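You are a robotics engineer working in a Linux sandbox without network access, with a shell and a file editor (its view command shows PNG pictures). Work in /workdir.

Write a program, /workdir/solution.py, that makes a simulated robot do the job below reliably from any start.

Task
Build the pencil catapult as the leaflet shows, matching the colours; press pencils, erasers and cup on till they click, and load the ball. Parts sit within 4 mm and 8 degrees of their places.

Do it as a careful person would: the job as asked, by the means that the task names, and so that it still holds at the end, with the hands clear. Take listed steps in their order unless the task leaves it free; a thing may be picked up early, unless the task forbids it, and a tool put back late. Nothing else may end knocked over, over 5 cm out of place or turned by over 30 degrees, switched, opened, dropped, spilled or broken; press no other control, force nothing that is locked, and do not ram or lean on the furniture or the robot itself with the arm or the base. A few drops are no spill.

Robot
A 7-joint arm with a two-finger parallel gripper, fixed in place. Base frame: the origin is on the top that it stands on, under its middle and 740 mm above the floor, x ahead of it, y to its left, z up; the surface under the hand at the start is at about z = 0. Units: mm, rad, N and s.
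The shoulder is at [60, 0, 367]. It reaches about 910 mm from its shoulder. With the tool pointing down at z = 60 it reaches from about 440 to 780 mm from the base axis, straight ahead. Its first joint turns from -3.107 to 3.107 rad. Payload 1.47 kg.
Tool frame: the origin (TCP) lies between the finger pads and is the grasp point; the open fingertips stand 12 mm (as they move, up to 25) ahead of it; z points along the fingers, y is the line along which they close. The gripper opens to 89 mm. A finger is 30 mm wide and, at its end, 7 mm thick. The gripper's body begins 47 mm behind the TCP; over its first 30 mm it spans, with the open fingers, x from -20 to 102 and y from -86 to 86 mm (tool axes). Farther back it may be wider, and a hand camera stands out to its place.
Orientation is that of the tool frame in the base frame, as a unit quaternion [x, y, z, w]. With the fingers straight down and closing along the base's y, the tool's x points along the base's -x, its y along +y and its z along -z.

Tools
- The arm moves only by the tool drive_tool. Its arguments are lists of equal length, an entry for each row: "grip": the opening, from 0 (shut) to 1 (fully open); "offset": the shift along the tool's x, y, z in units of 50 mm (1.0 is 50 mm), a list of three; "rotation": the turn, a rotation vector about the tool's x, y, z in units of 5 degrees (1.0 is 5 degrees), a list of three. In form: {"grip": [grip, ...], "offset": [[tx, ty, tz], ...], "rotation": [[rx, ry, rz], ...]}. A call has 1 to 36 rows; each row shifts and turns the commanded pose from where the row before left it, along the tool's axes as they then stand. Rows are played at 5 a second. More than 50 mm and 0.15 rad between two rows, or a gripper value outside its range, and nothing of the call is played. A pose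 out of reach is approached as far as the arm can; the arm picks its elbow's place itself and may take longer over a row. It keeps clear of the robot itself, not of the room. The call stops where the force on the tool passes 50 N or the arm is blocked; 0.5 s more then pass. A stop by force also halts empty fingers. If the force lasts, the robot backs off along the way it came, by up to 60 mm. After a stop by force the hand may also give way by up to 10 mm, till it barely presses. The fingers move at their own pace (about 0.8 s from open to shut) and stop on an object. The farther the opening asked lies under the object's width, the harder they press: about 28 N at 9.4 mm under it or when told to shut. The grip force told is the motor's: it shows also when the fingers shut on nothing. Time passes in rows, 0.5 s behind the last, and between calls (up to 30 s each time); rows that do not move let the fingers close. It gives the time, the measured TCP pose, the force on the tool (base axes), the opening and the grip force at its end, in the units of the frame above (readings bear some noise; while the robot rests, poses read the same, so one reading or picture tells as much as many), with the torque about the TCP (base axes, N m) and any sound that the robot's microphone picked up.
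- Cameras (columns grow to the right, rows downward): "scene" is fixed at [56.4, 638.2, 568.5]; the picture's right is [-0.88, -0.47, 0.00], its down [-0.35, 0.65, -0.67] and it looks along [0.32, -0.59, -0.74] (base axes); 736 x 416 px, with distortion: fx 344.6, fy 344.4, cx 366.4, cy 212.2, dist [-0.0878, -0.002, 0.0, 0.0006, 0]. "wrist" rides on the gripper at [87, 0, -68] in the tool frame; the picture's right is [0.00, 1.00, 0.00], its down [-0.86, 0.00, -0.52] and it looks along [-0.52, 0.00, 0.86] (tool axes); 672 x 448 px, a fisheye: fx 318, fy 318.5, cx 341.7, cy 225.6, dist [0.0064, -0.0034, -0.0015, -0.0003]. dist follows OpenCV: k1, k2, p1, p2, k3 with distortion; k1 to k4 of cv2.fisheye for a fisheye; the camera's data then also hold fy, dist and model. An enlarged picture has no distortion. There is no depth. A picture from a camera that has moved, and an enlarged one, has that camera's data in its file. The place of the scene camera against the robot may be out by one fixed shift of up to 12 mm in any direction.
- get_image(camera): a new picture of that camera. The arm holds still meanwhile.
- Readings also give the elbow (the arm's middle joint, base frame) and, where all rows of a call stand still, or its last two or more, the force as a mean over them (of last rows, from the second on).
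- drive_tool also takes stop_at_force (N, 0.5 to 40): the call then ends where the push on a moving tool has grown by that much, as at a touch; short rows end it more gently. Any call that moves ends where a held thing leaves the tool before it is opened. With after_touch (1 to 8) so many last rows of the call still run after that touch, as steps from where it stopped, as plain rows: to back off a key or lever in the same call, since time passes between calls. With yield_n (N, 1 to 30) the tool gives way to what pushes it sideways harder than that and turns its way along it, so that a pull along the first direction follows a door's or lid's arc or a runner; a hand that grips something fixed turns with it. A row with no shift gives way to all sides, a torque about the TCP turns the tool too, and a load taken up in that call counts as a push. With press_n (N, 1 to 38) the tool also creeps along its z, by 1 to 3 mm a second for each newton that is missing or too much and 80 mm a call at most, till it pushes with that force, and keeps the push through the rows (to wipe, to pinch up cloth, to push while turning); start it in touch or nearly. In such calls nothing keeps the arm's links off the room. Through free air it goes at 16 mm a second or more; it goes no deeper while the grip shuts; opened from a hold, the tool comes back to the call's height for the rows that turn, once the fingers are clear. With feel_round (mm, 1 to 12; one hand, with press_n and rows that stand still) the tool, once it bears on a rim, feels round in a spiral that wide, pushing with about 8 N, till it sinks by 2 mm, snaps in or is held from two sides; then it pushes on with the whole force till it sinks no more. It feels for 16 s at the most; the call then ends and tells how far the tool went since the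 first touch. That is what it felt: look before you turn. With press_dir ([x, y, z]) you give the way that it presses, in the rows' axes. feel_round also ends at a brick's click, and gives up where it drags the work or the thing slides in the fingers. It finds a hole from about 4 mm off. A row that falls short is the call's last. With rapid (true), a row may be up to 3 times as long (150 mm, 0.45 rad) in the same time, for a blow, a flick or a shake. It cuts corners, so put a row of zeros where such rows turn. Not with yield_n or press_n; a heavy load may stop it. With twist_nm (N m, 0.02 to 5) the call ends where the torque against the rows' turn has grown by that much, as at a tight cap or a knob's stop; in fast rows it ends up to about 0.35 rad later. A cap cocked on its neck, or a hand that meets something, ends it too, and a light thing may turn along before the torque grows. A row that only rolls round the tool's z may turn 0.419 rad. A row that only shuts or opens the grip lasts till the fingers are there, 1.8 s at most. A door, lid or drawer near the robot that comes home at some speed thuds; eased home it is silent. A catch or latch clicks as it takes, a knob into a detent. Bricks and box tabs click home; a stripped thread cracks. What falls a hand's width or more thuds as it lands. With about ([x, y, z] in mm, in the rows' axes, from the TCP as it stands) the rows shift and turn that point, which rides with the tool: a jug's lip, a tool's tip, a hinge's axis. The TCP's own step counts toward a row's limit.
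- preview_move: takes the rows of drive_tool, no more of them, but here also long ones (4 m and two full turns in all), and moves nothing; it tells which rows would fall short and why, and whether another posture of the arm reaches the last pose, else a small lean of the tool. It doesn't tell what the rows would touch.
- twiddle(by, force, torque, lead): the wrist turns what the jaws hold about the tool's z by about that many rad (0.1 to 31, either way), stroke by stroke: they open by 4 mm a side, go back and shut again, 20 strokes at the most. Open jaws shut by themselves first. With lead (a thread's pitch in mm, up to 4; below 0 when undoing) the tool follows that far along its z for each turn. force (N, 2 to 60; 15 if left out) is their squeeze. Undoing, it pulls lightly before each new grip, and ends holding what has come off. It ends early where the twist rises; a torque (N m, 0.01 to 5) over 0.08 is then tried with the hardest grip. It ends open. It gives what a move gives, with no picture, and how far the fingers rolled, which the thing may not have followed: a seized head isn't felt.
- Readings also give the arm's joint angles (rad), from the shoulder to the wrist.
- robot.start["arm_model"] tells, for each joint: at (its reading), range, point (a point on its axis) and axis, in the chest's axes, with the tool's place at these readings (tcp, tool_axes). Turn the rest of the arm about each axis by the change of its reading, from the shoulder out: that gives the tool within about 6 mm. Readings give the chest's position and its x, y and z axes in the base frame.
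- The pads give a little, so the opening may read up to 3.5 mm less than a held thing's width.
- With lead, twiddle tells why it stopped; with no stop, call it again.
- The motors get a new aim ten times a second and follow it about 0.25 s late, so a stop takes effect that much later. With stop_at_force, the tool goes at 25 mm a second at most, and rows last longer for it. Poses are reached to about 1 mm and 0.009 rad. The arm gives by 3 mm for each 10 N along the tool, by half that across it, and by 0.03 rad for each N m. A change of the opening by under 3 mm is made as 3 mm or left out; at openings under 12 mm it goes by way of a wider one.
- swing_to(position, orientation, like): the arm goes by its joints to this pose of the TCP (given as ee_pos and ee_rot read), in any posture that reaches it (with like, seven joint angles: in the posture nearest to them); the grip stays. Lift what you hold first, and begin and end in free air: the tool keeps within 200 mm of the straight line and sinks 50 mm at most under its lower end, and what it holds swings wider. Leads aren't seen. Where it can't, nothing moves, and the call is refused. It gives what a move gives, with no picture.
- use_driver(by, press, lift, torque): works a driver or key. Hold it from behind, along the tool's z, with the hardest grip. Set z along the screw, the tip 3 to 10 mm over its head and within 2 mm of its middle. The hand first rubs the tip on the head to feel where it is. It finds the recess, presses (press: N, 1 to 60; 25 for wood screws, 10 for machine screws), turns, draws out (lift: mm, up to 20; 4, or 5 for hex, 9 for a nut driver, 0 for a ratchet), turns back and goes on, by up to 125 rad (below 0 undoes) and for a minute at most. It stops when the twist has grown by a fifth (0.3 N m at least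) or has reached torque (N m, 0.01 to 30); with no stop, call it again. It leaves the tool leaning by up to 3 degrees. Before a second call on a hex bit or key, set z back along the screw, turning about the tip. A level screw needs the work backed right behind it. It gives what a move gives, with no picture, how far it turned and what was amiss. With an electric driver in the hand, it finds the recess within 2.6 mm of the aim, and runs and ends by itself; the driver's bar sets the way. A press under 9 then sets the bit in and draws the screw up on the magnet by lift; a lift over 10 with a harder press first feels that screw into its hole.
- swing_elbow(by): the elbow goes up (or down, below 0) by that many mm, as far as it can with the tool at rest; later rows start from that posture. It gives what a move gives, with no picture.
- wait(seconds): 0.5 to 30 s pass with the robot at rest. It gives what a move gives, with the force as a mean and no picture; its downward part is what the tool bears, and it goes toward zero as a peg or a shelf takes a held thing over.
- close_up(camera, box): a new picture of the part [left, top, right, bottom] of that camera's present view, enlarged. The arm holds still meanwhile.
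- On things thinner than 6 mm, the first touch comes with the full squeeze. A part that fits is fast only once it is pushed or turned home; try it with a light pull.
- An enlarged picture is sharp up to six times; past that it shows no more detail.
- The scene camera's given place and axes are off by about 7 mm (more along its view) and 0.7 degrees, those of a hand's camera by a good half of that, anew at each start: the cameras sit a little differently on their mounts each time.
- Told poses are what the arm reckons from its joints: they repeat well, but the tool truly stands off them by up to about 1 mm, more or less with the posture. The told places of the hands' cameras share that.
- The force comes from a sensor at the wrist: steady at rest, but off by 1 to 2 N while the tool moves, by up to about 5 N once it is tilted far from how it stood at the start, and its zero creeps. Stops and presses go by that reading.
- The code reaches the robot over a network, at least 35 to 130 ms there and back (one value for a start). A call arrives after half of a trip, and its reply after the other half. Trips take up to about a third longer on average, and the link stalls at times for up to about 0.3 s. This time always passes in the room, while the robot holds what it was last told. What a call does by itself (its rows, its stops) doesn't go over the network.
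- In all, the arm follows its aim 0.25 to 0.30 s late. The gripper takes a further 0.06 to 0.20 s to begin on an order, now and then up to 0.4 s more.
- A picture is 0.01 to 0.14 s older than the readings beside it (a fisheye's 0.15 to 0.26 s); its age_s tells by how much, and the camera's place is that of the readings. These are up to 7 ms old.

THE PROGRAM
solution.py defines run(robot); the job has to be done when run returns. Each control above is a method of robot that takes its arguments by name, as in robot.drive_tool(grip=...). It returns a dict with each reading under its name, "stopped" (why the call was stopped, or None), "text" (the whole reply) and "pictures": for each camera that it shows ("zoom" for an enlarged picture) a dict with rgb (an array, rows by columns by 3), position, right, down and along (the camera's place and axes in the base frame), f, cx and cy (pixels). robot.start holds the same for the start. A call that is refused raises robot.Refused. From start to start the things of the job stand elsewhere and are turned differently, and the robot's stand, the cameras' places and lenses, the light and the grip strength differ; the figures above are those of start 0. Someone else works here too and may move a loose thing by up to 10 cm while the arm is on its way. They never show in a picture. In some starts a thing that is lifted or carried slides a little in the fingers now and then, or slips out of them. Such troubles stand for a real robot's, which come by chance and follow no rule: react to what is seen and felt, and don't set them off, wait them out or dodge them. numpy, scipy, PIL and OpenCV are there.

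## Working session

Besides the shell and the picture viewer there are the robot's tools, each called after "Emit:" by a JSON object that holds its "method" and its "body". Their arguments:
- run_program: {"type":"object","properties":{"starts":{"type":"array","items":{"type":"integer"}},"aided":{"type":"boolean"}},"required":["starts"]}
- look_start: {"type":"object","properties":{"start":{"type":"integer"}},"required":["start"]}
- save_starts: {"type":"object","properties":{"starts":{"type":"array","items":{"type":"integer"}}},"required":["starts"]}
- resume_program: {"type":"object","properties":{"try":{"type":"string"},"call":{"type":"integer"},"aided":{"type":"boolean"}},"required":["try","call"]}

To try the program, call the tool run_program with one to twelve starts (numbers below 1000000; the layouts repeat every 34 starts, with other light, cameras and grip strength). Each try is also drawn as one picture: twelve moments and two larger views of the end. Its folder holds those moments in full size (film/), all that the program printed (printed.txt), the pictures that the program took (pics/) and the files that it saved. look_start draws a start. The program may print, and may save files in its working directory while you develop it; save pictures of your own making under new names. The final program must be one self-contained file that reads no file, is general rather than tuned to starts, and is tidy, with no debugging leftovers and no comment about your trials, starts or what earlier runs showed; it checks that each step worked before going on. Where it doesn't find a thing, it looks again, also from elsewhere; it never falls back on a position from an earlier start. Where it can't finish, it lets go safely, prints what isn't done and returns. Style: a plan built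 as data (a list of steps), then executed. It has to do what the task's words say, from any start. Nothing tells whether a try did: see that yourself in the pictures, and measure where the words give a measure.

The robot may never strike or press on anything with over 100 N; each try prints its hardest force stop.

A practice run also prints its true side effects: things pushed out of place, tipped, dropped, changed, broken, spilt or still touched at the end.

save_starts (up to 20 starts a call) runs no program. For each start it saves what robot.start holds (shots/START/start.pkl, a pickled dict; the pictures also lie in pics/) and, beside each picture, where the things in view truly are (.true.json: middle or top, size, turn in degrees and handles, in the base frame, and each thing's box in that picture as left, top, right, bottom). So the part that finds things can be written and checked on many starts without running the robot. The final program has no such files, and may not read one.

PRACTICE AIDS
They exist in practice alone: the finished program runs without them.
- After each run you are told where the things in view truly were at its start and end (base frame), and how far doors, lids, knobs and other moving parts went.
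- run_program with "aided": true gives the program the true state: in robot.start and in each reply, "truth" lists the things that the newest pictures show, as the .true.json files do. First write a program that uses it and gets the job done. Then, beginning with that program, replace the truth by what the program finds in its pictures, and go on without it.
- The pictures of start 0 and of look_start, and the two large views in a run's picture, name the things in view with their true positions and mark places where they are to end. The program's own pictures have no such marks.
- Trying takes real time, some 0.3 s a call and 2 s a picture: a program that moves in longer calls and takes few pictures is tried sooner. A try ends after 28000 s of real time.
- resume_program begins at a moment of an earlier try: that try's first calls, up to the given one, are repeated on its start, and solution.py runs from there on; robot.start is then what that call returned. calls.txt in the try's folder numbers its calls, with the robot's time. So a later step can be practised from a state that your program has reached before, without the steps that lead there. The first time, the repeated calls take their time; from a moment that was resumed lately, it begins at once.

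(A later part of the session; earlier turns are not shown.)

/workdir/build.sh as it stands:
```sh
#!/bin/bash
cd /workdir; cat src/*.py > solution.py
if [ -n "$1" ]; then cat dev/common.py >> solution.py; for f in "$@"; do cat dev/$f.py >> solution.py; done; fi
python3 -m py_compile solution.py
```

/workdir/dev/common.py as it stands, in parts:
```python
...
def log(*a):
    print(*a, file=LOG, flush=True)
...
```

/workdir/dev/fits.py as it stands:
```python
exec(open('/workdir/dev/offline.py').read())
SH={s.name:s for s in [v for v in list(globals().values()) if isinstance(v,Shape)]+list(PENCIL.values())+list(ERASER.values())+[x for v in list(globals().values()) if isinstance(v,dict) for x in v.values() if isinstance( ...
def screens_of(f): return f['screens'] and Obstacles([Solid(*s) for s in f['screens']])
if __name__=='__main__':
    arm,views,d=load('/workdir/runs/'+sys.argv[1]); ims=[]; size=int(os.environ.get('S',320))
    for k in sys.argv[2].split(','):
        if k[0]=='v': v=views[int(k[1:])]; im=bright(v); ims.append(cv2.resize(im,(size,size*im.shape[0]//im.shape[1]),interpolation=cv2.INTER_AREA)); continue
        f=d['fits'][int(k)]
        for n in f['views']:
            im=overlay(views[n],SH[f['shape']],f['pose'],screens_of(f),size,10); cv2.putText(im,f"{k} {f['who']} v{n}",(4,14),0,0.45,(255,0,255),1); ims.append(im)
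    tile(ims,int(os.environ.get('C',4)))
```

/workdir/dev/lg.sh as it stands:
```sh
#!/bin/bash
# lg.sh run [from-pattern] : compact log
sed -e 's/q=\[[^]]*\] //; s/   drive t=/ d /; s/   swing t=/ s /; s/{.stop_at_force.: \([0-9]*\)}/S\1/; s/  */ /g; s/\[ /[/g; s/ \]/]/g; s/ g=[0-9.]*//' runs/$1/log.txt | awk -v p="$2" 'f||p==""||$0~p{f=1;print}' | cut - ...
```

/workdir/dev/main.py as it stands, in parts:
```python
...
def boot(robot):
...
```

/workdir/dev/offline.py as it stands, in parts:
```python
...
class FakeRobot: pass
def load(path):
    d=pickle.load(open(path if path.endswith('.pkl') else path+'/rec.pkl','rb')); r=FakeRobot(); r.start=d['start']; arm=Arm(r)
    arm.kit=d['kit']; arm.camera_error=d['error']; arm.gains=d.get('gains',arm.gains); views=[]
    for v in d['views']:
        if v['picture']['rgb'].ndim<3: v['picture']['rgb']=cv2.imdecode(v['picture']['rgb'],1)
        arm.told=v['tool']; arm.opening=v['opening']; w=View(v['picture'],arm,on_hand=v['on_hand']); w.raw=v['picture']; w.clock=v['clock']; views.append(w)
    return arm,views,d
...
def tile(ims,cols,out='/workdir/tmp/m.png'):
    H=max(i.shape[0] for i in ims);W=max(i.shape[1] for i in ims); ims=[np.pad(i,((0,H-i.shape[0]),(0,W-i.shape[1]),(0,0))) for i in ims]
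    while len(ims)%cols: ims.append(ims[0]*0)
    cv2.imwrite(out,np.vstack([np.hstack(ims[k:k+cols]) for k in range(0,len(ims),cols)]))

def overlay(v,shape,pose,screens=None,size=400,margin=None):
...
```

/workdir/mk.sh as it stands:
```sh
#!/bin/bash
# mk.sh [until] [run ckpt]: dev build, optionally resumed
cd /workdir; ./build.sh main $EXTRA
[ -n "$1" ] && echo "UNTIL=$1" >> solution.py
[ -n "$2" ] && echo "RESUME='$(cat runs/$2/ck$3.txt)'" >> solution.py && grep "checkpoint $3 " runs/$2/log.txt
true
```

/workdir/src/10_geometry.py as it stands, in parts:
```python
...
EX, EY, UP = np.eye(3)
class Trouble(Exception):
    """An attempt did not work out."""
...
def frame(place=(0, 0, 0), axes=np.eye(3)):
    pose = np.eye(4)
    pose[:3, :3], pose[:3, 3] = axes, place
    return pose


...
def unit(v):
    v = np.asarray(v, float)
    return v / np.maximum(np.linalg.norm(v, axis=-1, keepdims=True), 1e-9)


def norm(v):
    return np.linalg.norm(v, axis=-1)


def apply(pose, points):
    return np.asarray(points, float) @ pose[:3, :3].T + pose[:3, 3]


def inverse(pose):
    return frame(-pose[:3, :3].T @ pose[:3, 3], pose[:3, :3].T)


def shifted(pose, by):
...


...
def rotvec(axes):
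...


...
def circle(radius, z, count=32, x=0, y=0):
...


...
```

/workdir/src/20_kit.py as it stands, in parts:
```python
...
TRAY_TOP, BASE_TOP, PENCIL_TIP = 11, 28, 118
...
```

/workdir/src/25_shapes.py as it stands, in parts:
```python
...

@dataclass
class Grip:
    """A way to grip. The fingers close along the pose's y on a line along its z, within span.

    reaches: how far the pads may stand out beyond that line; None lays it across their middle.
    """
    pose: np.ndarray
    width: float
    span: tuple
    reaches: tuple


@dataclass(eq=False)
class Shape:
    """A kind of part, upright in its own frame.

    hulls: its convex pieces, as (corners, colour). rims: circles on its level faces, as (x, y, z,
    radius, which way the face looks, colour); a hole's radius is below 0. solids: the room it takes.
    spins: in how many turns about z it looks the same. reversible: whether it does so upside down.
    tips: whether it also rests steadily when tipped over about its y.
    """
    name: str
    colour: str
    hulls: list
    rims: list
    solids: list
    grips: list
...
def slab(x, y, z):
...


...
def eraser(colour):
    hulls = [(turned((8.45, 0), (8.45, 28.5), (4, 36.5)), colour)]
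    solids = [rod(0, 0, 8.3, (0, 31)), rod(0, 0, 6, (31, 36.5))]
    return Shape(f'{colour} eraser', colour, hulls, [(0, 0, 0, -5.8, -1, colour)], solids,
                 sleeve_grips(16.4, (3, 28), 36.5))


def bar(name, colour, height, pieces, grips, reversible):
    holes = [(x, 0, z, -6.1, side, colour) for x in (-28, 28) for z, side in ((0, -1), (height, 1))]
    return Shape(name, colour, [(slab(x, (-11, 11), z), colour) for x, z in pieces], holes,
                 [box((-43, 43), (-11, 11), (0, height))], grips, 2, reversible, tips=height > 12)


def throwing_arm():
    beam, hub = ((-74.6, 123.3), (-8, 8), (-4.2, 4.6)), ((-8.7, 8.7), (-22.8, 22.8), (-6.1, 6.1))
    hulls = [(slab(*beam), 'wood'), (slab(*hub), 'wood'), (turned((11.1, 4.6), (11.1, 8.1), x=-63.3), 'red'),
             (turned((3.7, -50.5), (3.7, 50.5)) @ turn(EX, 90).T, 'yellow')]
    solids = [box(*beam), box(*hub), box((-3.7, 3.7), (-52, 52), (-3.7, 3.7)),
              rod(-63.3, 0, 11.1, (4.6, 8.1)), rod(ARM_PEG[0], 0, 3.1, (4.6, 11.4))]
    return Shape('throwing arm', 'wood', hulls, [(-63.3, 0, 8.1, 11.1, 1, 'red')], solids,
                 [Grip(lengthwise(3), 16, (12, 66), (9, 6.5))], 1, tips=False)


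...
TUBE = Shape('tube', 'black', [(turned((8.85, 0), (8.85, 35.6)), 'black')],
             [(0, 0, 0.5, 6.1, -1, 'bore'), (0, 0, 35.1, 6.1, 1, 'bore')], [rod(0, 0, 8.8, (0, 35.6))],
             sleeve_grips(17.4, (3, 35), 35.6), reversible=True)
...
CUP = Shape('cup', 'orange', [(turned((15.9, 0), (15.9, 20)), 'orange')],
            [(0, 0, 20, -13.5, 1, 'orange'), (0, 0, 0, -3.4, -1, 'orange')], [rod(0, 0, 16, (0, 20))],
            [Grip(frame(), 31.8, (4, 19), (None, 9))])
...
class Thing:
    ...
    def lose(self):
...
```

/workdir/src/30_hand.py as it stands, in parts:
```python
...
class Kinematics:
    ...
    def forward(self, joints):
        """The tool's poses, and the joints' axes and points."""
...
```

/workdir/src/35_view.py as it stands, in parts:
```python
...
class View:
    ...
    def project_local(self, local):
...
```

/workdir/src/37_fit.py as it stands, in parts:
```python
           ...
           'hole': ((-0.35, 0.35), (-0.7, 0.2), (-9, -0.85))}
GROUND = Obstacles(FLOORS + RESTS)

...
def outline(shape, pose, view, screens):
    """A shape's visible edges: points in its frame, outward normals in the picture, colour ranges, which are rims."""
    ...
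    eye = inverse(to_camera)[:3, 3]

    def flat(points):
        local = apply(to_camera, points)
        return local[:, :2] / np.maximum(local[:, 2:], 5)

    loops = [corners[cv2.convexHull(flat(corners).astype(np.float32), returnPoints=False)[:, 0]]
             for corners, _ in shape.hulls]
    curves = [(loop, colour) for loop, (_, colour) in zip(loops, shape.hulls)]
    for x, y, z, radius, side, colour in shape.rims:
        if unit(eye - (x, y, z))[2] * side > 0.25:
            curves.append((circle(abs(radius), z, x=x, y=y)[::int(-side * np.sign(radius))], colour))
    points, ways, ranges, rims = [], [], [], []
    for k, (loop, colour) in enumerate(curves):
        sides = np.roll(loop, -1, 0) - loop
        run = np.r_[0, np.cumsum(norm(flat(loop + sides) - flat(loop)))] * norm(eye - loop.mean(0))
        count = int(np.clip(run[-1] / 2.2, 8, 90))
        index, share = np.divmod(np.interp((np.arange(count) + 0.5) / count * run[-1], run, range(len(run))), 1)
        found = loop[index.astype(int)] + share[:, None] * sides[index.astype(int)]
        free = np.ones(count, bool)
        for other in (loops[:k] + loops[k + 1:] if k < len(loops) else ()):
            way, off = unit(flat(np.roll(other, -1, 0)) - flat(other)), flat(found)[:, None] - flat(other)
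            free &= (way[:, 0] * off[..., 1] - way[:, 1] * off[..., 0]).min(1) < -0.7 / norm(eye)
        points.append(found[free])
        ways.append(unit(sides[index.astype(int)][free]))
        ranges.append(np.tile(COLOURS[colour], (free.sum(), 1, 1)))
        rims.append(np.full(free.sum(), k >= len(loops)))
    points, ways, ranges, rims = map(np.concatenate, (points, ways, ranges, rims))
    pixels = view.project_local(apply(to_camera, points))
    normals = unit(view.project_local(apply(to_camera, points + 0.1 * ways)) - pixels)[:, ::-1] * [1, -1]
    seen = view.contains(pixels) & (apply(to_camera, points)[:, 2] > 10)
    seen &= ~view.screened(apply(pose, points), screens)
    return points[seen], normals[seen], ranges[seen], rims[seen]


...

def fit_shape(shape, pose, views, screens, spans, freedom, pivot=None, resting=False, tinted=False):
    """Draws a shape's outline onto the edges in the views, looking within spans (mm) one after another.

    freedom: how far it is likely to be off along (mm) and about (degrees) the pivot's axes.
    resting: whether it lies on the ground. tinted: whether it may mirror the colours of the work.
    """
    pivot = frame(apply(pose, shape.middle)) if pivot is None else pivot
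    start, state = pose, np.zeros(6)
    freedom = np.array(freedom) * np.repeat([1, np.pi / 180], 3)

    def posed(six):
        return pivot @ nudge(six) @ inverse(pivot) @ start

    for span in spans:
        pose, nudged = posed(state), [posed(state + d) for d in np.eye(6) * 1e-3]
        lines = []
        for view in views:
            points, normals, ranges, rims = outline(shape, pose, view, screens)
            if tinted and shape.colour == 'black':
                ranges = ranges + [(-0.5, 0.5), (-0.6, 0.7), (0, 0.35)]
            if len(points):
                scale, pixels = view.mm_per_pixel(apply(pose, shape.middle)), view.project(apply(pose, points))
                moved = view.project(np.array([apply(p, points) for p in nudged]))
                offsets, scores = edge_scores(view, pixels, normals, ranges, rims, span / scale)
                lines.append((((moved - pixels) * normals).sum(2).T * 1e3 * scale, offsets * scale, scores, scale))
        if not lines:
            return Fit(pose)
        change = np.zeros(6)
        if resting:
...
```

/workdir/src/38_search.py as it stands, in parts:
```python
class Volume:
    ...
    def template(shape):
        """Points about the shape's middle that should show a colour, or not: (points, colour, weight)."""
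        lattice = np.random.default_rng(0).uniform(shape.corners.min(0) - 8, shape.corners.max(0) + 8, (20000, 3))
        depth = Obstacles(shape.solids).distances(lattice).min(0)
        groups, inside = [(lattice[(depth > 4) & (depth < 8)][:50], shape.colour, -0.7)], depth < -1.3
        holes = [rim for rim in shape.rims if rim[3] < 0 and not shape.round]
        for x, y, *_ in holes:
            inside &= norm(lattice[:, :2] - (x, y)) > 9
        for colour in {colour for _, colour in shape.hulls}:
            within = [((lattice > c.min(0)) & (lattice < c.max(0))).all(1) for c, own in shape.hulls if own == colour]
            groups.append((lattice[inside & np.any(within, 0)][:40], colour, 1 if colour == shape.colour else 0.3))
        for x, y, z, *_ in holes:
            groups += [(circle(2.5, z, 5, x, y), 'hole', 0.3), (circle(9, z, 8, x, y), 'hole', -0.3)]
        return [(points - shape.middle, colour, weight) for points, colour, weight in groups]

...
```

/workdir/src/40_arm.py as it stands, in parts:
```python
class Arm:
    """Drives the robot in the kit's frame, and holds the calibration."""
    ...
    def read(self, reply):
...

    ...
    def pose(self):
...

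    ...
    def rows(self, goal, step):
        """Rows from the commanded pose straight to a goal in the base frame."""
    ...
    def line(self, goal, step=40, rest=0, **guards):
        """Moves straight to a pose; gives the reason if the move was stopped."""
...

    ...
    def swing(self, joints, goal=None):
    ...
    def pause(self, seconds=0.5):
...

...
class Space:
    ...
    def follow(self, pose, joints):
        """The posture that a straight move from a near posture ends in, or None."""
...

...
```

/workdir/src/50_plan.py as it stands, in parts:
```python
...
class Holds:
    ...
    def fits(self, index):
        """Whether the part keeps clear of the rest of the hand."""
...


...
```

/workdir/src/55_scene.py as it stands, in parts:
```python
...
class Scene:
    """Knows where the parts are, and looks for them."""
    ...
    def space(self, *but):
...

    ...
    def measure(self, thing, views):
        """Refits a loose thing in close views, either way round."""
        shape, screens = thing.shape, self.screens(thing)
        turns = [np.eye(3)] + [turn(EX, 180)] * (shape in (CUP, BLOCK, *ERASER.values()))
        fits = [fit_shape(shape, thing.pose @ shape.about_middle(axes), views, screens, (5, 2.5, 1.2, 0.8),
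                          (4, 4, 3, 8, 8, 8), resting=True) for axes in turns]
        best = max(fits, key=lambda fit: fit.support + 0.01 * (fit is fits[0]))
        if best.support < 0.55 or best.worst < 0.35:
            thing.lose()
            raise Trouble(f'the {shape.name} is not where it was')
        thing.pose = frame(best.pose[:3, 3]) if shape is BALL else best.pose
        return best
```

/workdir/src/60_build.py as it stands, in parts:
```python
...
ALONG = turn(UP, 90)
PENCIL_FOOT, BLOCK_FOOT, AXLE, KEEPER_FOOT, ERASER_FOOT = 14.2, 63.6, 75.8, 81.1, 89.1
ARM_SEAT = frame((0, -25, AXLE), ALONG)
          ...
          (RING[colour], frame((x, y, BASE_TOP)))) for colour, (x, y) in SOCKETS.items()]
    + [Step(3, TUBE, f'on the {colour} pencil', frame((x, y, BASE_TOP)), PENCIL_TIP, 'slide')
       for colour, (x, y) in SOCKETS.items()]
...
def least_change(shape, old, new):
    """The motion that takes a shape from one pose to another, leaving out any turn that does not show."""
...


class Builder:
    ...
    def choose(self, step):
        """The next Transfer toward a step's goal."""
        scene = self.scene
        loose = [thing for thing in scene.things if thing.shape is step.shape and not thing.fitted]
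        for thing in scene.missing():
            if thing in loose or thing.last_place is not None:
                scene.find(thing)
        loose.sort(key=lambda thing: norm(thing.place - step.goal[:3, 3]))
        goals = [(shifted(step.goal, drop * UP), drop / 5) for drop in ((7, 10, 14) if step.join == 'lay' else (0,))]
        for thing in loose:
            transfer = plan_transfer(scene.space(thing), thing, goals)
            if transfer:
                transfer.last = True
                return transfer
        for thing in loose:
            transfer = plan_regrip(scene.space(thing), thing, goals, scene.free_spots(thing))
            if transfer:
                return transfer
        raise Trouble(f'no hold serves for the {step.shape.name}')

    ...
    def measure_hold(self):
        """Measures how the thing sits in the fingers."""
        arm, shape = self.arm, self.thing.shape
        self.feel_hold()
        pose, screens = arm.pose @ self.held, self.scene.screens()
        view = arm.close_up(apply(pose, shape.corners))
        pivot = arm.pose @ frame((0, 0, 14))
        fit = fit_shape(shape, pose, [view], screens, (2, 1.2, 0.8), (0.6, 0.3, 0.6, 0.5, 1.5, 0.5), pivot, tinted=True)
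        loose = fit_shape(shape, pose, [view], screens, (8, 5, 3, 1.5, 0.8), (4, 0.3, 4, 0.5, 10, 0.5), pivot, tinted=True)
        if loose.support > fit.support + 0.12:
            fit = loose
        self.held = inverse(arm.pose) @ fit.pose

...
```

```bash
cd /workdir && cat >> dev/offline.py <<'E'

def state(run,k):
    import base64,zlib
    st=pickle.loads(zlib.decompress(base64.b64decode(open(f'/workdir/runs/{run}/ck{k}.txt').read()))); r=FakeRobot(); r.start={**st['start'],'pictures':{'wrist':st['lens']}}
    arm=Arm(r); arm.__dict__.update(st['arm']); scene=Scene(arm)
    for t,s in zip(scene.things,st['things']): t.pose,t.last_place,t.fitted=s
    return arm,scene
E
python3 - <<'E'
exec(open('/workdir/dev/offline.py').read())
arm,scene=state('014_start1',9)
for t in scene.things:
    if not t.fitted: print(t.shape.name,t.place,t.pose[:3,0],t.pose[:3,2])
E
python3 dev/fits.py 014_start1 9,11,13,1,5
```

```text
throwing arm [-116.41    4.22   28.45] [0. 1. 0.] [-0. -0.  1.]
keeper [ -49.88 -204.74   22.98] [ 0.  1. -0.] [0. 0. 1.]
keeper [-49.58 204.74  22.98] [0. 1. 0.] [-0.01 -0.    1.  ]
block [  24.9  -204.69   19.73] [ 0.  1. -0.] [ 0. -0. -1.]
cup [-102.74  191.44   20.99] [-1.    0.03 -0.  ] [ 0. -0. -1.]
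blue eraser [-111.36 -115.39   19.08] [ 0. -0. -1.] [ 1.   0.1 -0. ]
green eraser [-165.27  189.91   19.02] [ 0.02 -0.   -1.  ] [-0.67 -0.74 -0.01]
yellow eraser [-216.28  279.44    8.11] [ 0.    0.01 -1.  ] [-1.    0.01 -0.  ]
red eraser [ -73.02 -274.93   19.1 ] [ 0.  0. -1.] [-0.99  0.14 -0.  ]
ball [ -53.72 -342.43   22.6 ] [0.99 0.1  0.06] [-0.05 -0.08  1.  ]
```

View /workdir/tmp/m.png

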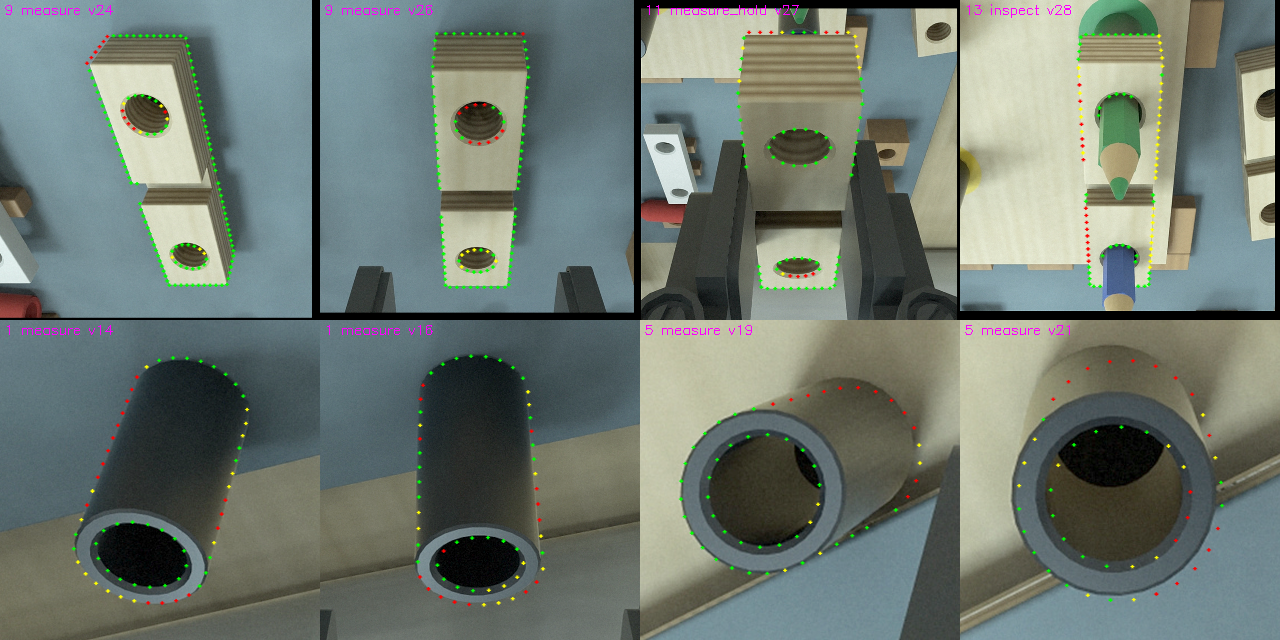

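```bash
cd /workdir && python3 - <<'E'
def sub(f,*pairs):
    p='/workdir/'+f; s=open(p).read()
    for a,b in zip(pairs[::2],pairs[1::2]):
        assert a in s,(f,a); s=s.replace(a,b)
    open(p,'w').write(s)
open('/workdir/dev/ed.py','w').write('''def sub(f,*pairs):
    p='/workdir/'+f; s=open(p).read()
    for a,b in zip(pairs[::2],pairs[1::2]):
        assert a in s,(f,a); s=s.replace(a,b)
    open(p,'w').write(s)
def cut(f,a,b,new):
    p='/workdir/'+f; s=open(p).read(); i=s.index(a); j=s.index(b,i) if b else len(s)
    open(p,'w').write(s[:i]+new+s[j:])
''')
sub('src/25_shapes.py',
"""    hulls: its convex pieces, as (corners, colour). rims: circles on its level faces, as (x, y, z,
    radius, which way the face looks, colour); a hole's radius is below 0. solids: the room it takes.
""","""    hulls: its convex pieces, as (corners, colour). rims: its Rims. solids: the room it takes.
""",
'''@dataclass(eq=False)
class Shape:''','''@dataclass
class Rim:
    """An edge on a level face that looks up (side 1) or down (-1), with the colour on its left as seen."""
    path: np.ndarray
    side: int
    colour: str


def round_rim(radius, z, side, colour, x=0):
    """The edge of a disc, or with a radius below 0, of a hole."""
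    loop = circle(abs(radius), z, x=x)[::int(-side * np.sign(radius))]
    return Rim(np.vstack([loop, loop[:1]]), side, colour)


@dataclass(eq=False)
class Shape:''',
"[(0, 0, 0, -5.8, -1, colour)]","[round_rim(-5.8, 0, -1, colour)]",
"""    holes = [(x, 0, z, -6.1, side, colour) for x in (-28, 28) for z, side in ((0, -1), (height, 1))]
    return Shape(name, colour, [(slab(x, (-11, 11), z), colour) for x, z in pieces], holes,
""","""    rims = [round_rim(-6.1, z, side, colour, x) for x in (-28, 28) for z, side in ((0, -1), (height, 1))]
    if len(pieces) > 1:
        rims += [Rim(slab([-4.3 * s], (10 * s, -10 * s), [height]), 1, colour) for s in (1, -1)]
    return Shape(name, colour, [(slab(x, (-11, 11), z), colour) for x, z in pieces], rims,
""",
"[(-63.3, 0, 8.1, 11.1, 1, 'red')]","[round_rim(11.1, 8.1, 1, 'red', -63.3)]",
"[(0, 0, 0.5, 6.1, -1, 'bore'), (0, 0, 35.1, 6.1, 1, 'bore')]","[round_rim(6.1, 0.5, -1, 'bore'), round_rim(6.1, 35.1, 1, 'bore')]",
"[(0, 0, 20, -13.5, 1, 'orange'), (0, 0, 0, -3.4, -1, 'orange')]","[round_rim(-13.5, 20, 1, 'orange'), round_rim(-3.4, 0, -1, 'orange')]")
sub('src/37_fit.py',
"""    curves = [(loop, colour) for loop, (_, colour) in zip(loops, shape.hulls)]
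    for x, y, z, radius, side, colour in shape.rims:
        if unit(eye - (x, y, z))[2] * side > 0.25:
            curves.append((circle(abs(radius), z, x=x, y=y)[::int(-side * np.sign(radius))], colour))
""","""    curves = [(np.vstack([loop, loop[:1]]), colour) for loop, (_, colour) in zip(loops, shape.hulls)]
    curves += [(rim.path, rim.colour) for rim in shape.rims if unit(eye - rim.path.mean(0))[2] * rim.side > 0.25]
""",
"""    for k, (loop, colour) in enumerate(curves):
        sides = np.roll(loop, -1, 0) - loop
        run = np.r_[0, np.cumsum(norm(flat(loop + sides) - flat(loop)))] * norm(eye - loop.mean(0))
""","""    for k, (path, colour) in enumerate(curves):
        sides = np.diff(path, axis=0)
        run = np.r_[0, np.cumsum(norm(np.diff(flat(path), axis=0)))] * norm(eye - path.mean(0))
""","found = loop[index.astype(int)]","found = path[index.astype(int)]",
", resting=False, tinted=False):",", resting=False):",
"    resting: whether it lies on the ground. tinted: whether it may mirror the colours of the work.\n","    resting: whether it lies on the ground.\n",
"""            if tinted and shape.colour == 'black':
                ranges = ranges + [(-0.5, 0.5), (-0.6, 0.7), (0, 0.35)]
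""","""            if shape is TUBE and not view.fisheye:
                ranges = ranges + MIRRORED
""",
"GROUND = ","# How much wider those ranges are from close by for the glossy tubes, which mirror what is around them.\nMIRRORED = np.array([(-0.5, 0.5), (-0.6, 0.7), (0, 0.5)])\nGROUND = ")
sub('src/38_search.py',
"""        holes = [rim for rim in shape.rims if rim[3] < 0 and not shape.round]
        for x, y, *_ in holes:""","""        holes = [rim.path.mean(0) for rim in shape.rims if shape.spins == 2 and len(rim.path) > 2]
        for x, y, _ in holes:""","for x, y, z, *_ in holes:","for x, y, z in holes:")
sub('src/55_scene.py',"fit.support + 0.01 * (fit is fits[0]))","fit.support + 0.04 * fit.pose[2, 2])")
sub('src/60_build.py',", tinted=True","",
"PENCIL_FOOT, BLOCK_FOOT, AXLE, KEEPER_FOOT, ERASER_FOOT = 14.2, 63.6, 75.8, 81.1, 89.1","PENCIL_FOOT, TUBE_FOOT, BLOCK_FOOT, AXLE, KEEPER_FOOT, ERASER_FOOT = 14.2, 28.7, 64.3, 76.5, 81.8, 89.8",
"pencil', frame((x, y, BASE_TOP)), PENCIL_TIP","pencil', frame((x, y, TUBE_FOOT)), PENCIL_TIP",
"""        raise Trouble(f'no hold serves for the {step.shape.name}')""","""        for thing in loose:
            thing.lose()
        raise Trouble(f'no hold serves for the {step.shape.name}')""")
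E
cat > dev/refit.py <<'E'
__n=__name__; __name__='x'
exec(open('/workdir/dev/fits.py').read())
arm,views,d=load('/workdir/runs/'+sys.argv[1]); ims=[]; size=int(os.environ.get('S',320))
for k in sys.argv[2].split(','):
    f=d['fits'][int(k)]; sh=SH[f['shape']]; r=fit_shape(sh,f['start'],[views[n] for n in f['views']],screens_of(f),f['spans'],f['freedom'],f['pivot'],f['resting'])
    P=frame(apply(f['start'],sh.middle)) if f['pivot'] is None else f['pivot']; dd=inverse(P)@least_change(sh,f['start'],r.pose)@P
    print(k,f['who'],sh.name,f'{r.support:.2f}/{r.worst:.2f}',r.count,dd[:3,3],np.degrees(rotvec(dd[:3,:3])),r.pose[:3,3])
    for n in f['views']:
        im=overlay(views[n],sh,r.pose,screens_of(f),size,10); cv2.putText(im,f"{k} {f['who']} v{n}",(4,14),0,0.45,(255,0,255),1); ims.append(im)
tile(ims,int(os.environ.get('C',4)))
E
python3 - <<'E'
exec(open('/workdir/dev/ed.py').read())
sub('src/37_fit.py',"""            points, normals, ranges, rims = outline(shape, pose, view, screens)
            if shape is TUBE and not view.fisheye:
                ranges = ranges + MIRRORED
""","""            points, normals, ranges, rims = outline(shape, pose, view, screens)
""","""    pixels = view.project_local(apply(to_camera, points))
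    normals =""","""    if shape is TUBE and not view.fisheye:
        ranges = ranges + MIRRORED
    pixels = view.project_local(apply(to_camera, points))
    normals =""")
E
python3 dev/refit.py 014_start1 9,10,11,13,1,5,0
```

```text
9 measure block 0.91/0.87 281 [ 0.47 -0.19  0.04] [ 0.02 -0.24  0.25] [  25.44 -204.88   11.01]
10 measure block 0.88/0.88 239 [ 0.51 -0.42  0.02] [ 0.03 -0.12  0.15] [  25.41 -205.11   28.5 ]
11 measure_hold block 0.83/0.83 97 [ 0.11 -0.23  0.91] [ 0.02 -0.03 -0.17] [ 35.66 -25.23 139.84]
13 inspect block 0.70/0.70 108 [ 0.35 -0.13 -0.4 ] [-0.48  0.05  0.05] [ 36.34 -25.21  63.2 ]
1 measure tube 0.65/0.62 121 [ 0.61 -0.02 -0.06] [ 0.29  0.95 -0.  ] [  90.38 -334.79   11.02]
5 measure tube 0.76/0.70 102 [1.08 0.68 0.06] [-0.53  0.41 -0.01] [  8.6  359.13   0.08]
0 measure tube 0.05/0.05 121 [-0.87  0.02  0.23] [-1.24 -0.05 -0.  ] [  39.79 -315.03   11.23]
```

View /workdir/tmp/m.png

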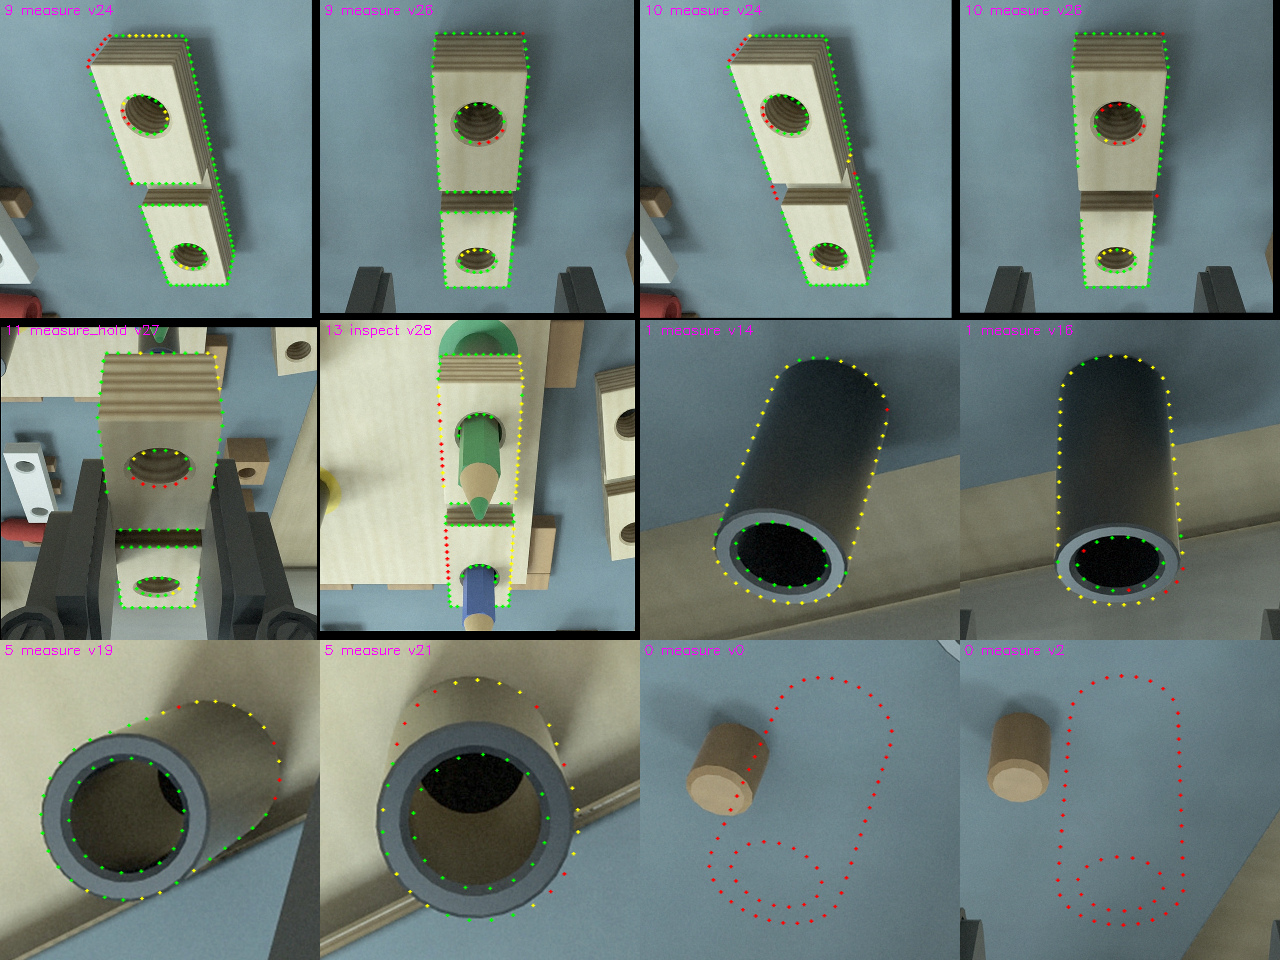

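```bash
cd /workdir && python3 - <<'E'
exec(open('/workdir/dev/ed.py').read())
sub('src/37_fit.py',"        ranges = ranges + MIRRORED\n","        ranges, rims = ranges + MIRRORED, np.ones_like(rims)\n")
E
./mk.sh 19 014_start1 9
```

```text
== checkpoint 9 call 324 t=429.9
```

Emit:
{"method": "resume_program", "body": {"try": "014_start1", "call": 324}}

```text
start 1: the program ran to its end; ended at 626 s after 134 calls; force stops 0; side effects: cat eraser blue is still touched; picture: runs/015_start1/film.png
truly, at the start (base frame, mm): black spacer tube middle [268.0, 711.0, 29.0], turned -116.0 degrees; black spacer tube middle [324.0, 80.0, 29.0], turned 150.0 degrees; black spacer tube middle [373.0, 60.0, 29.0], turned -113.0 degrees; black spacer tube middle [290.0, 755.0, 18.0], turned -36.0 degrees; notched bearing block middle [384.0, 345.0, 20.0], turned 103.0 degrees; white keeper bar middle [233.0, 600.0, 24.0], turned -90.0 degrees; notched bearing block middle [308.0, 190.0, 20.0], turned -90.0 degrees; white keeper bar middle [233.0, 190.0, 24.0], turned -90.0 degrees; throwing arm middle [166.0, 400.0, 30.0], turned -90.0 degrees; cork ball middle [229.0, 52.0, 22.0], turned -170.0 degrees; red jumbo pencil middle [378.0, 575.0, 63.0], turned -90.0 degrees; red cap eraser middle [210.0, 120.0, 19.0], turned 172.0 degrees; yellow jumbo pencil middle [378.0, 215.0, 63.0], turned -90.0 degrees; yellow cap eraser middle [66.0, 676.0, 8.0], turned 179.0 degrees; green jumbo pencil middle [378.0, 155.0, 63.0], turned -90.0 degrees; green cap eraser middle [116.0, 586.0, 19.0], turned 168.0 degrees
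truly, at the end (base frame, mm): black spacer tube middle [247.0, 398.0, 47.0], turned -142.0 degrees; notched bearing block middle [246.0, 371.0, 74.0], turned 90.0 degrees; white keeper bar middle [247.0, 370.0, 87.0], turned -90.0 degrees; notched bearing block middle [319.0, 371.0, 74.0], turned -90.0 degrees; white keeper bar middle [319.0, 371.0, 87.0], turned -90.0 degrees; throwing arm middle [282.0, 395.0, 80.0], turned -90.0 degrees; cork ball middle [229.0, 52.0, 22.0], turned -170.0 degrees; red jumbo pencil middle [246.0, 398.0, 66.0], turned -120.0 degrees; red cap eraser middle [210.0, 120.0, 19.0], turned 172.0 degrees; yellow jumbo pencil middle [246.0, 342.0, 66.0], turned -165.0 degrees; yellow cap eraser middle [66.0, 676.0, 8.0], turned 179.0 degrees; green jumbo pencil middle [318.0, 398.0, 66.0], turned -14.0 degrees; green cap eraser middle [116.0, 586.0, 19.0], turned 168.0 degrees; blue jumbo pencil middle [318.0, 342.0, 66.0], turned 44.0 degrees; blue cap eraser middle [171.0, 280.0, 67.0], turned 177.0 degrees; orange throwing cup middle [180.0, 587.0, 22.0], turned -73.0 degrees
y_out(PLAN[k])
                                                                   ~~~~~~~~~~~^^^^^^^^^
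  File "solution.py", line 1774, in carry_out
    self.recover()
    ~~~~~~~~~~~~^^
  File "solution.py", line 1766, in recover
    raise Trouble('still holding')
<run_path>.Trouble: still holding
```

```bash
cd /workdir && dev/lg.sh 015_start1 | grep -v "^ [ds] " | head -48; dev/lg.sh 015_start1 "step 5" | grep -A14 "measure_hold throwing" | grep "^ d"; dev/lg.sh 015_start1 "step 7" | grep "^ [ds] " | tail -8
```

```text
== checkpoint 9 call 325 t=431.0
## step 4, block on yellow and red
 TROUBLE no hold serves for the block
 search v[0, 1, 2] 1.6s [('block', [99.0, -52.0, 23.0])]
 plan REGRIP to [-260. 385. 43.][0.71 -0.71 0.] block at [99. -52. 23.] axis [-0.96 -0.22 0.18] c=11.9 op=25.5 pick z[-0.28 0.66 -0.7] place z[0.5 0.5 -0.71] x[-0.5 -0.5 -0.71] held [-10. 9. 20.] 33.0s
 fit#0 measure block v[3, 5] sup=0.65/0.65 n=152 d=[1.43 4.57 3.53] [-5.84 10.96 -0.2] at [108.77 -45.38 23.59]
 fit#1 measure block v[3, 5] sup=0.65/0.65 n=148 d=[1.43 4.58 3.56] [-5.87 10.95 -0.21] at [92.94 -48.69 30.28]
 plan REGRIP to [-260. 100. 43.][-0. -1. 0.] block at [101. -47. 27.] axis [-0.9 -0.19 0.38] c=12.7 op=25.5 pick z[-0.2 -0.61 -0.77] place z[-0.87 0. -0.5] x[-0.5 0. 0.87] held [10. 9. 19.] 8.0s
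 fit#2 measure block v[6, 8] sup=0.62/0.61 n=160 d=[-1.32 -1.72 -1.61] [1.86 2.34 -0.51] at [107.33 -47.06 21.71]
 fit#3 measure block v[6, 8] sup=0.61/0.60 n=154 d=[-1.52 -0.75 -1.62] [1.88 2.23 -0.53] at [91.53 -49.5 28.88]
 TROUBLE no hold serves for the block
 search v[9, 10, 11] 1.3s [('block', [101.0, -50.0, 20.0])]
 plan block at [101. -50. 20.] axis [-0.03 -0.01 1.] c=1.7 op=37.0 pick z[0.03 0.01 -1.] place z[0. 0. -1.] x[0. 1. 0.] held [24. -0. 28.] 19.8s
 fit#4 measure block v[12, 14] sup=0.92/0.92 n=299 d=[0.32 -0.01 -0.26] [-0.25 1.17 0.04] at [101.58 -49.78 11.02]
 fit#5 measure block v[12, 14] sup=0.92/0.90 n=260 d=[0.38 -0.29 -0.26] [-0.27 1.17 0.05] at [101.54 -50.09 28.52]
 fit#6 measure_hold block v[15] sup=0.86/0.86 n=111 d=[-0.61 -0.03 1.29] [-0.01 -0.7 -0.11] at [-35.86 -25.47 139.02]
 fit#7 measure_hold block v[15] sup=0.86/0.86 n=111 d=[-0.84 -0.01 1.71] [0. -0.69 -0.14] at [-35.85 -25.69 138.61]
 fit#8 inspect block v[16] sup=0.60/0.60 n=118 d=[-0.58 0.23 -1.26] [-0.07 -0.16 0.23] at [-36.55 -24.78 63.04]
== checkpoint 10 call 379 t=539.8
## step 5, throwing arm in the notches
 plan throwing arm at [-116. 4. 28.] axis [-0. -0. 1.] c=0.6 op=31 pick z[0. -0.26 -0.97] place z[-0. -0.26 -0.97] x[0. 0.97 -0.26] held [-38. -0. 33.] 0.1s
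 fit#9 measure throwing arm v[17, 19] sup=0.98/0.98 n=327 d=[-0.34 0.48 0.04] [-0.05 -0.04 0.13] at [-116.7 -19.65 27.5]
 fit#10 measure_hold throwing arm v[20] sup=0.89/0.89 n=127 d=[-0.54 -0.26 0.25] [0.04 -0. -0.04] at [-1.44 -25.83 145.05]
 fit#11 measure_hold throwing arm v[20] sup=0.89/0.89 n=127 d=[-0.6 -0.25 0.4] [0.04 -0.06 -0.04] at [-1.44 -25.93 144.97]
 fit#12 inspect throwing arm v[21] sup=0.75/0.75 n=150 d=[-0.67 -1.32 -0.89] [-0.31 0.14 0.19] at [-0.6 -26.33 75.74]
== checkpoint 11 call 401 t=563.3
## step 6, keeper on blue and green
 plan keeper at [-50. -205. 23.] axis [0. 0. 1.] c=2.0 op=37 pick z[-0. -0.26 -0.97] place z[-0. -0.26 -0.97] x[0. 0.97 -0.26] held [7. -0. 29.] 0.2s
 fit#13 measure keeper v[22, 24] sup=0.98/0.98 n=232 d=[0.26 -0.16 -0.] [0.08 -0.25 0.07] at [-49.61 -204.91 18.97]
 fit#14 measure_hold keeper v[25] sup=0.94/0.94 n=74 d=[0.43 -0.24 0.47] [0.05 -0.51 -0.26] at [35.49 -25.75 138.69]
 fit#15 measure_hold keeper v[25] sup=0.94/0.94 n=73 d=[0.32 -0.22 0.68] [0.04 -0.56 -0.26] at [35.5 -25.92 138.51]
 fit#16 inspect keeper v[26] sup=0.97/0.97 n=92 d=[-0.02 -0.12 -0.01] [-0.21 -0.01 -0.01] at [35.98 -25.13 81.79]
== checkpoint 12 call 424 t=589.0
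## step 6, keeper on yellow and red
 plan keeper at [-50. 205. 23.] axis [-0.01 -0. 1.] c=0.5 op=37 pick z[0.01 0. -1.] place z[0. 0. -1.] x[0. 1. 0.] held [0. 0. 27.] 0.1s
 fit#17 measure keeper v[27, 29] sup=0.97/0.97 n=239 d=[0.72 0.47 0.] [-0.04 0.3 0.17] at [-48.84 205.21 18.99]
 fit#18 measure_hold keeper v[30] sup=0.96/0.96 n=82 d=[-0.52 -0.35 0.71] [0.1 -0.08 -0.27] at [-36.67 -25.17 140.08]
 fit#19 measure_hold keeper v[30] sup=0.96/0.96 n=83 d=[-1.06 -0.34 1.45] [0.11 -0.49 -0.27] at [-36.66 -25.8 139.34]
 fit#20 inspect keeper v[31] sup=0.92/0.92 n=96 d=[0.32 0.04 -0.04] [-0.15 0.02 0.11] at [-35.68 -24.97 81.76]
== checkpoint 13 call 446 t=613.6
## step 7, blue eraser on its pencil
 plan blue eraser at [-111. -115. 19.] axis [1. 0.1 -0.] c=5.8 op=31.4 pick z[-0.26 -0.02 -0.97] place z[0. 0.97 -0.26] x[-0. -0.26 -0.97] held [14. 0. 26.] 0.5s
 fit#21 measure blue eraser v[32, 34] sup=0.84/0.68 n=103 d=[-0.4 0.41 0.06] [-0. 0.03 0.21] at [-129.92 -116.8 19.15]
 fit#22 measure blue eraser v[32, 34] sup=0.55/0.45 n=92 d=[-1.74 0.69 0.13] [0. -0.03 -0.71] at [-94.91 -113.18 19.21]
 TROUBLE the arm cannot swing there: it found no way there; nothing moved
 swing refused [0.37 0.06 0.03 2.75 1.87 1.19 0.32] the arm cannot swing there: it found no way there; nothing moved
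 TROUBLE still holding
Traceback (most recent call last):
```

```bash
cd /workdir && tail -4 runs/015_start1/calls.txt; grep "drive t=626" runs/015_start1/log.txt; grep "swing t=61" runs/015_start1/log.txt; cat > dev/x1.py <<'E'
def run(robot):
    r0=robot; robot,arm,scene,k0=boot(robot); arm.grip=6.4; arm.pause(); arm.aim=arm.told
    q=np.array([0.37,0.06,0.03,2.75,1.87,1.19,0.32]); P=arm.model.forward(q)[0][0]
    log('now',arm.joints,arm.told[:3,3],'goal',P[:3,3],P[:3,2])
    path=arm.joints+np.linspace(0,1,9)[:,None]*(q-arm.joints); log(arm.model.forward(path)[0][:,:3,3])
    def prev(G):
        way,spin=G[:3,3]-arm.aim[:3,3],rotvec(arm.aim[:3,:3].T@G[:3,:3])
        log(robot.preview_move(**arm.rows(G,40))['text'])
    prev(P)
    for name,f in (('up',lambda: arm.line(shifted(arm.pose,110*UP))),('raised goal',lambda: arm.swing(scene.space().follow(shifted(inverse(arm.kit)@P,60*UP),q))),('prev',lambda: prev(P)),('goal',lambda: arm.swing(q)),('prev2',lambda: prev(shifted(P,-50*UP)))):
        try: log(name,f())
        except Trouble as e: log(name,'refused')
E
EXTRA=x1 ./mk.sh 19 015_start1 13
```

```text
454 622.8 s drive_tool
455 624.0 s drive_tool
456 625.4 s drive_tool
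457 626.2 s drive_tool
   drive t=626.2 n=1  [-109.8 -114.6   87.4] F=[-0.8 -1.   0. ] op=12.8 g=14.8 
   swing t=617.1 [-115.13  -55.86  122.18] q=[ 0.83  0.15  0.33  2.55  0.33  0.6  -2.36] dq=0.06 err=0.6 op=30.0 
== checkpoint 13 call 446 t=613.6
```

Emit:
{"method": "resume_program", "body": {"try": "015_start1", "call": 457}}

```text
start 1: the program ran to its end; ended at 636 s after 7 calls; force stops 0; side effects: cat eraser blue is still touched; picture: runs/016_start1/film.png
truly, at the start (base frame, mm): black spacer tube middle [268.0, 711.0, 29.0], turned -116.0 degrees; black spacer tube middle [324.0, 80.0, 29.0], turned 150.0 degrees; black spacer tube middle [373.0, 60.0, 29.0], turned -113.0 degrees; black spacer tube middle [290.0, 755.0, 18.0], turned -36.0 degrees; notched bearing block middle [384.0, 345.0, 20.0], turned 103.0 degrees; white keeper bar middle [233.0, 600.0, 24.0], turned -90.0 degrees; notched bearing block middle [308.0, 190.0, 20.0], turned -90.0 degrees; white keeper bar middle [233.0, 190.0, 24.0], turned -90.0 degrees; throwing arm middle [166.0, 400.0, 30.0], turned -90.0 degrees; cork ball middle [229.0, 52.0, 22.0], turned -170.0 degrees; red jumbo pencil middle [378.0, 575.0, 63.0], turned -90.0 degrees; red cap eraser middle [210.0, 120.0, 19.0], turned 172.0 degrees; yellow jumbo pencil middle [378.0, 215.0, 63.0], turned -90.0 degrees; yellow cap eraser middle [66.0, 676.0, 8.0], turned 179.0 degrees; green jumbo pencil middle [378.0, 155.0, 63.0], turned -90.0 degrees; green cap eraser middle [116.0, 586.0, 19.0], turned 168.0 degrees
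truly, at the end (base frame, mm): black spacer tube middle [319.0, 342.0, 47.0], turned 143.0 degrees; black spacer tube middle [247.0, 342.0, 47.0], turned -93.0 degrees; black spacer tube middle [247.0, 398.0, 47.0], turned -142.0 degrees; notched bearing block middle [246.0, 371.0, 74.0], turned 90.0 degrees; white keeper bar middle [247.0, 370.0, 87.0], turned -90.0 degrees; notched bearing block middle [319.0, 371.0, 74.0], turned -90.0 degrees; white keeper bar middle [319.0, 371.0, 87.0], turned -90.0 degrees; throwing arm middle [282.0, 395.0, 80.0], turned -90.0 degrees; cork ball middle [229.0, 52.0, 22.0], turned -170.0 degrees; red jumbo pencil middle [246.0, 398.0, 66.0], turned -120.0 degrees; red cap eraser middle [210.0, 120.0, 19.0], turned 172.0 degrees; yellow jumbo pencil middle [246.0, 342.0, 66.0], turned -165.0 degrees; yellow cap eraser middle [66.0, 676.0, 8.0], turned 179.0 degrees; green jumbo pencil middle [318.0, 398.0, 66.0], turned -14.0 degrees; green cap eraser middle [116.0, 586.0, 19.0], turned 168.0 degrees; blue jumbo pencil middle [318.0, 342.0, 66.0], turned 44.0 degrees
```

```bash
cd /workdir && cut -c1-400 runs/016_start1/log.txt
```

```text
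now [ 0.81  0.15  0.28  2.71  0.41  0.47 -2.53] [172.7 280.1  88.3] goal [320.12 318.41 223.99] [ 0.    0.97 -0.26]
[[173.12 279.58  88.6 ]
 [173.27 264.56  91.33]
 [171.25 259.66  97.83]
 [171.86 264.6  108.43]
 [179.49 277.25 123.32]
 [197.41 293.88 142.55]
 [227.3  309.72 165.99]
 [268.92 319.54 193.32]
 [320.12 318.41 223.99]]
every row is in reach
   drive t=628.6 n=3  [-110.4 -114.9  198.2] F=[-0.6 -0.9  0. ] op=12.8 g=14.0 
up None
   swing t=634.4 [ 38.66 -75.61 283.78] q=[ 0.35 -0.18  0.07  2.78  1.8   1.15  0.54] dq=0.03 err=0.9 op=12.8 
raised goal None
every row is in reach
prev None
   swing t=635.5 [ 38.56 -75.71 223.08] q=[0.33 0.07 0.06 2.75 1.87 1.19 0.32] dq=0.04 err=1.0 op=12.8 
goal None
every row is in reach
prev2 None
```

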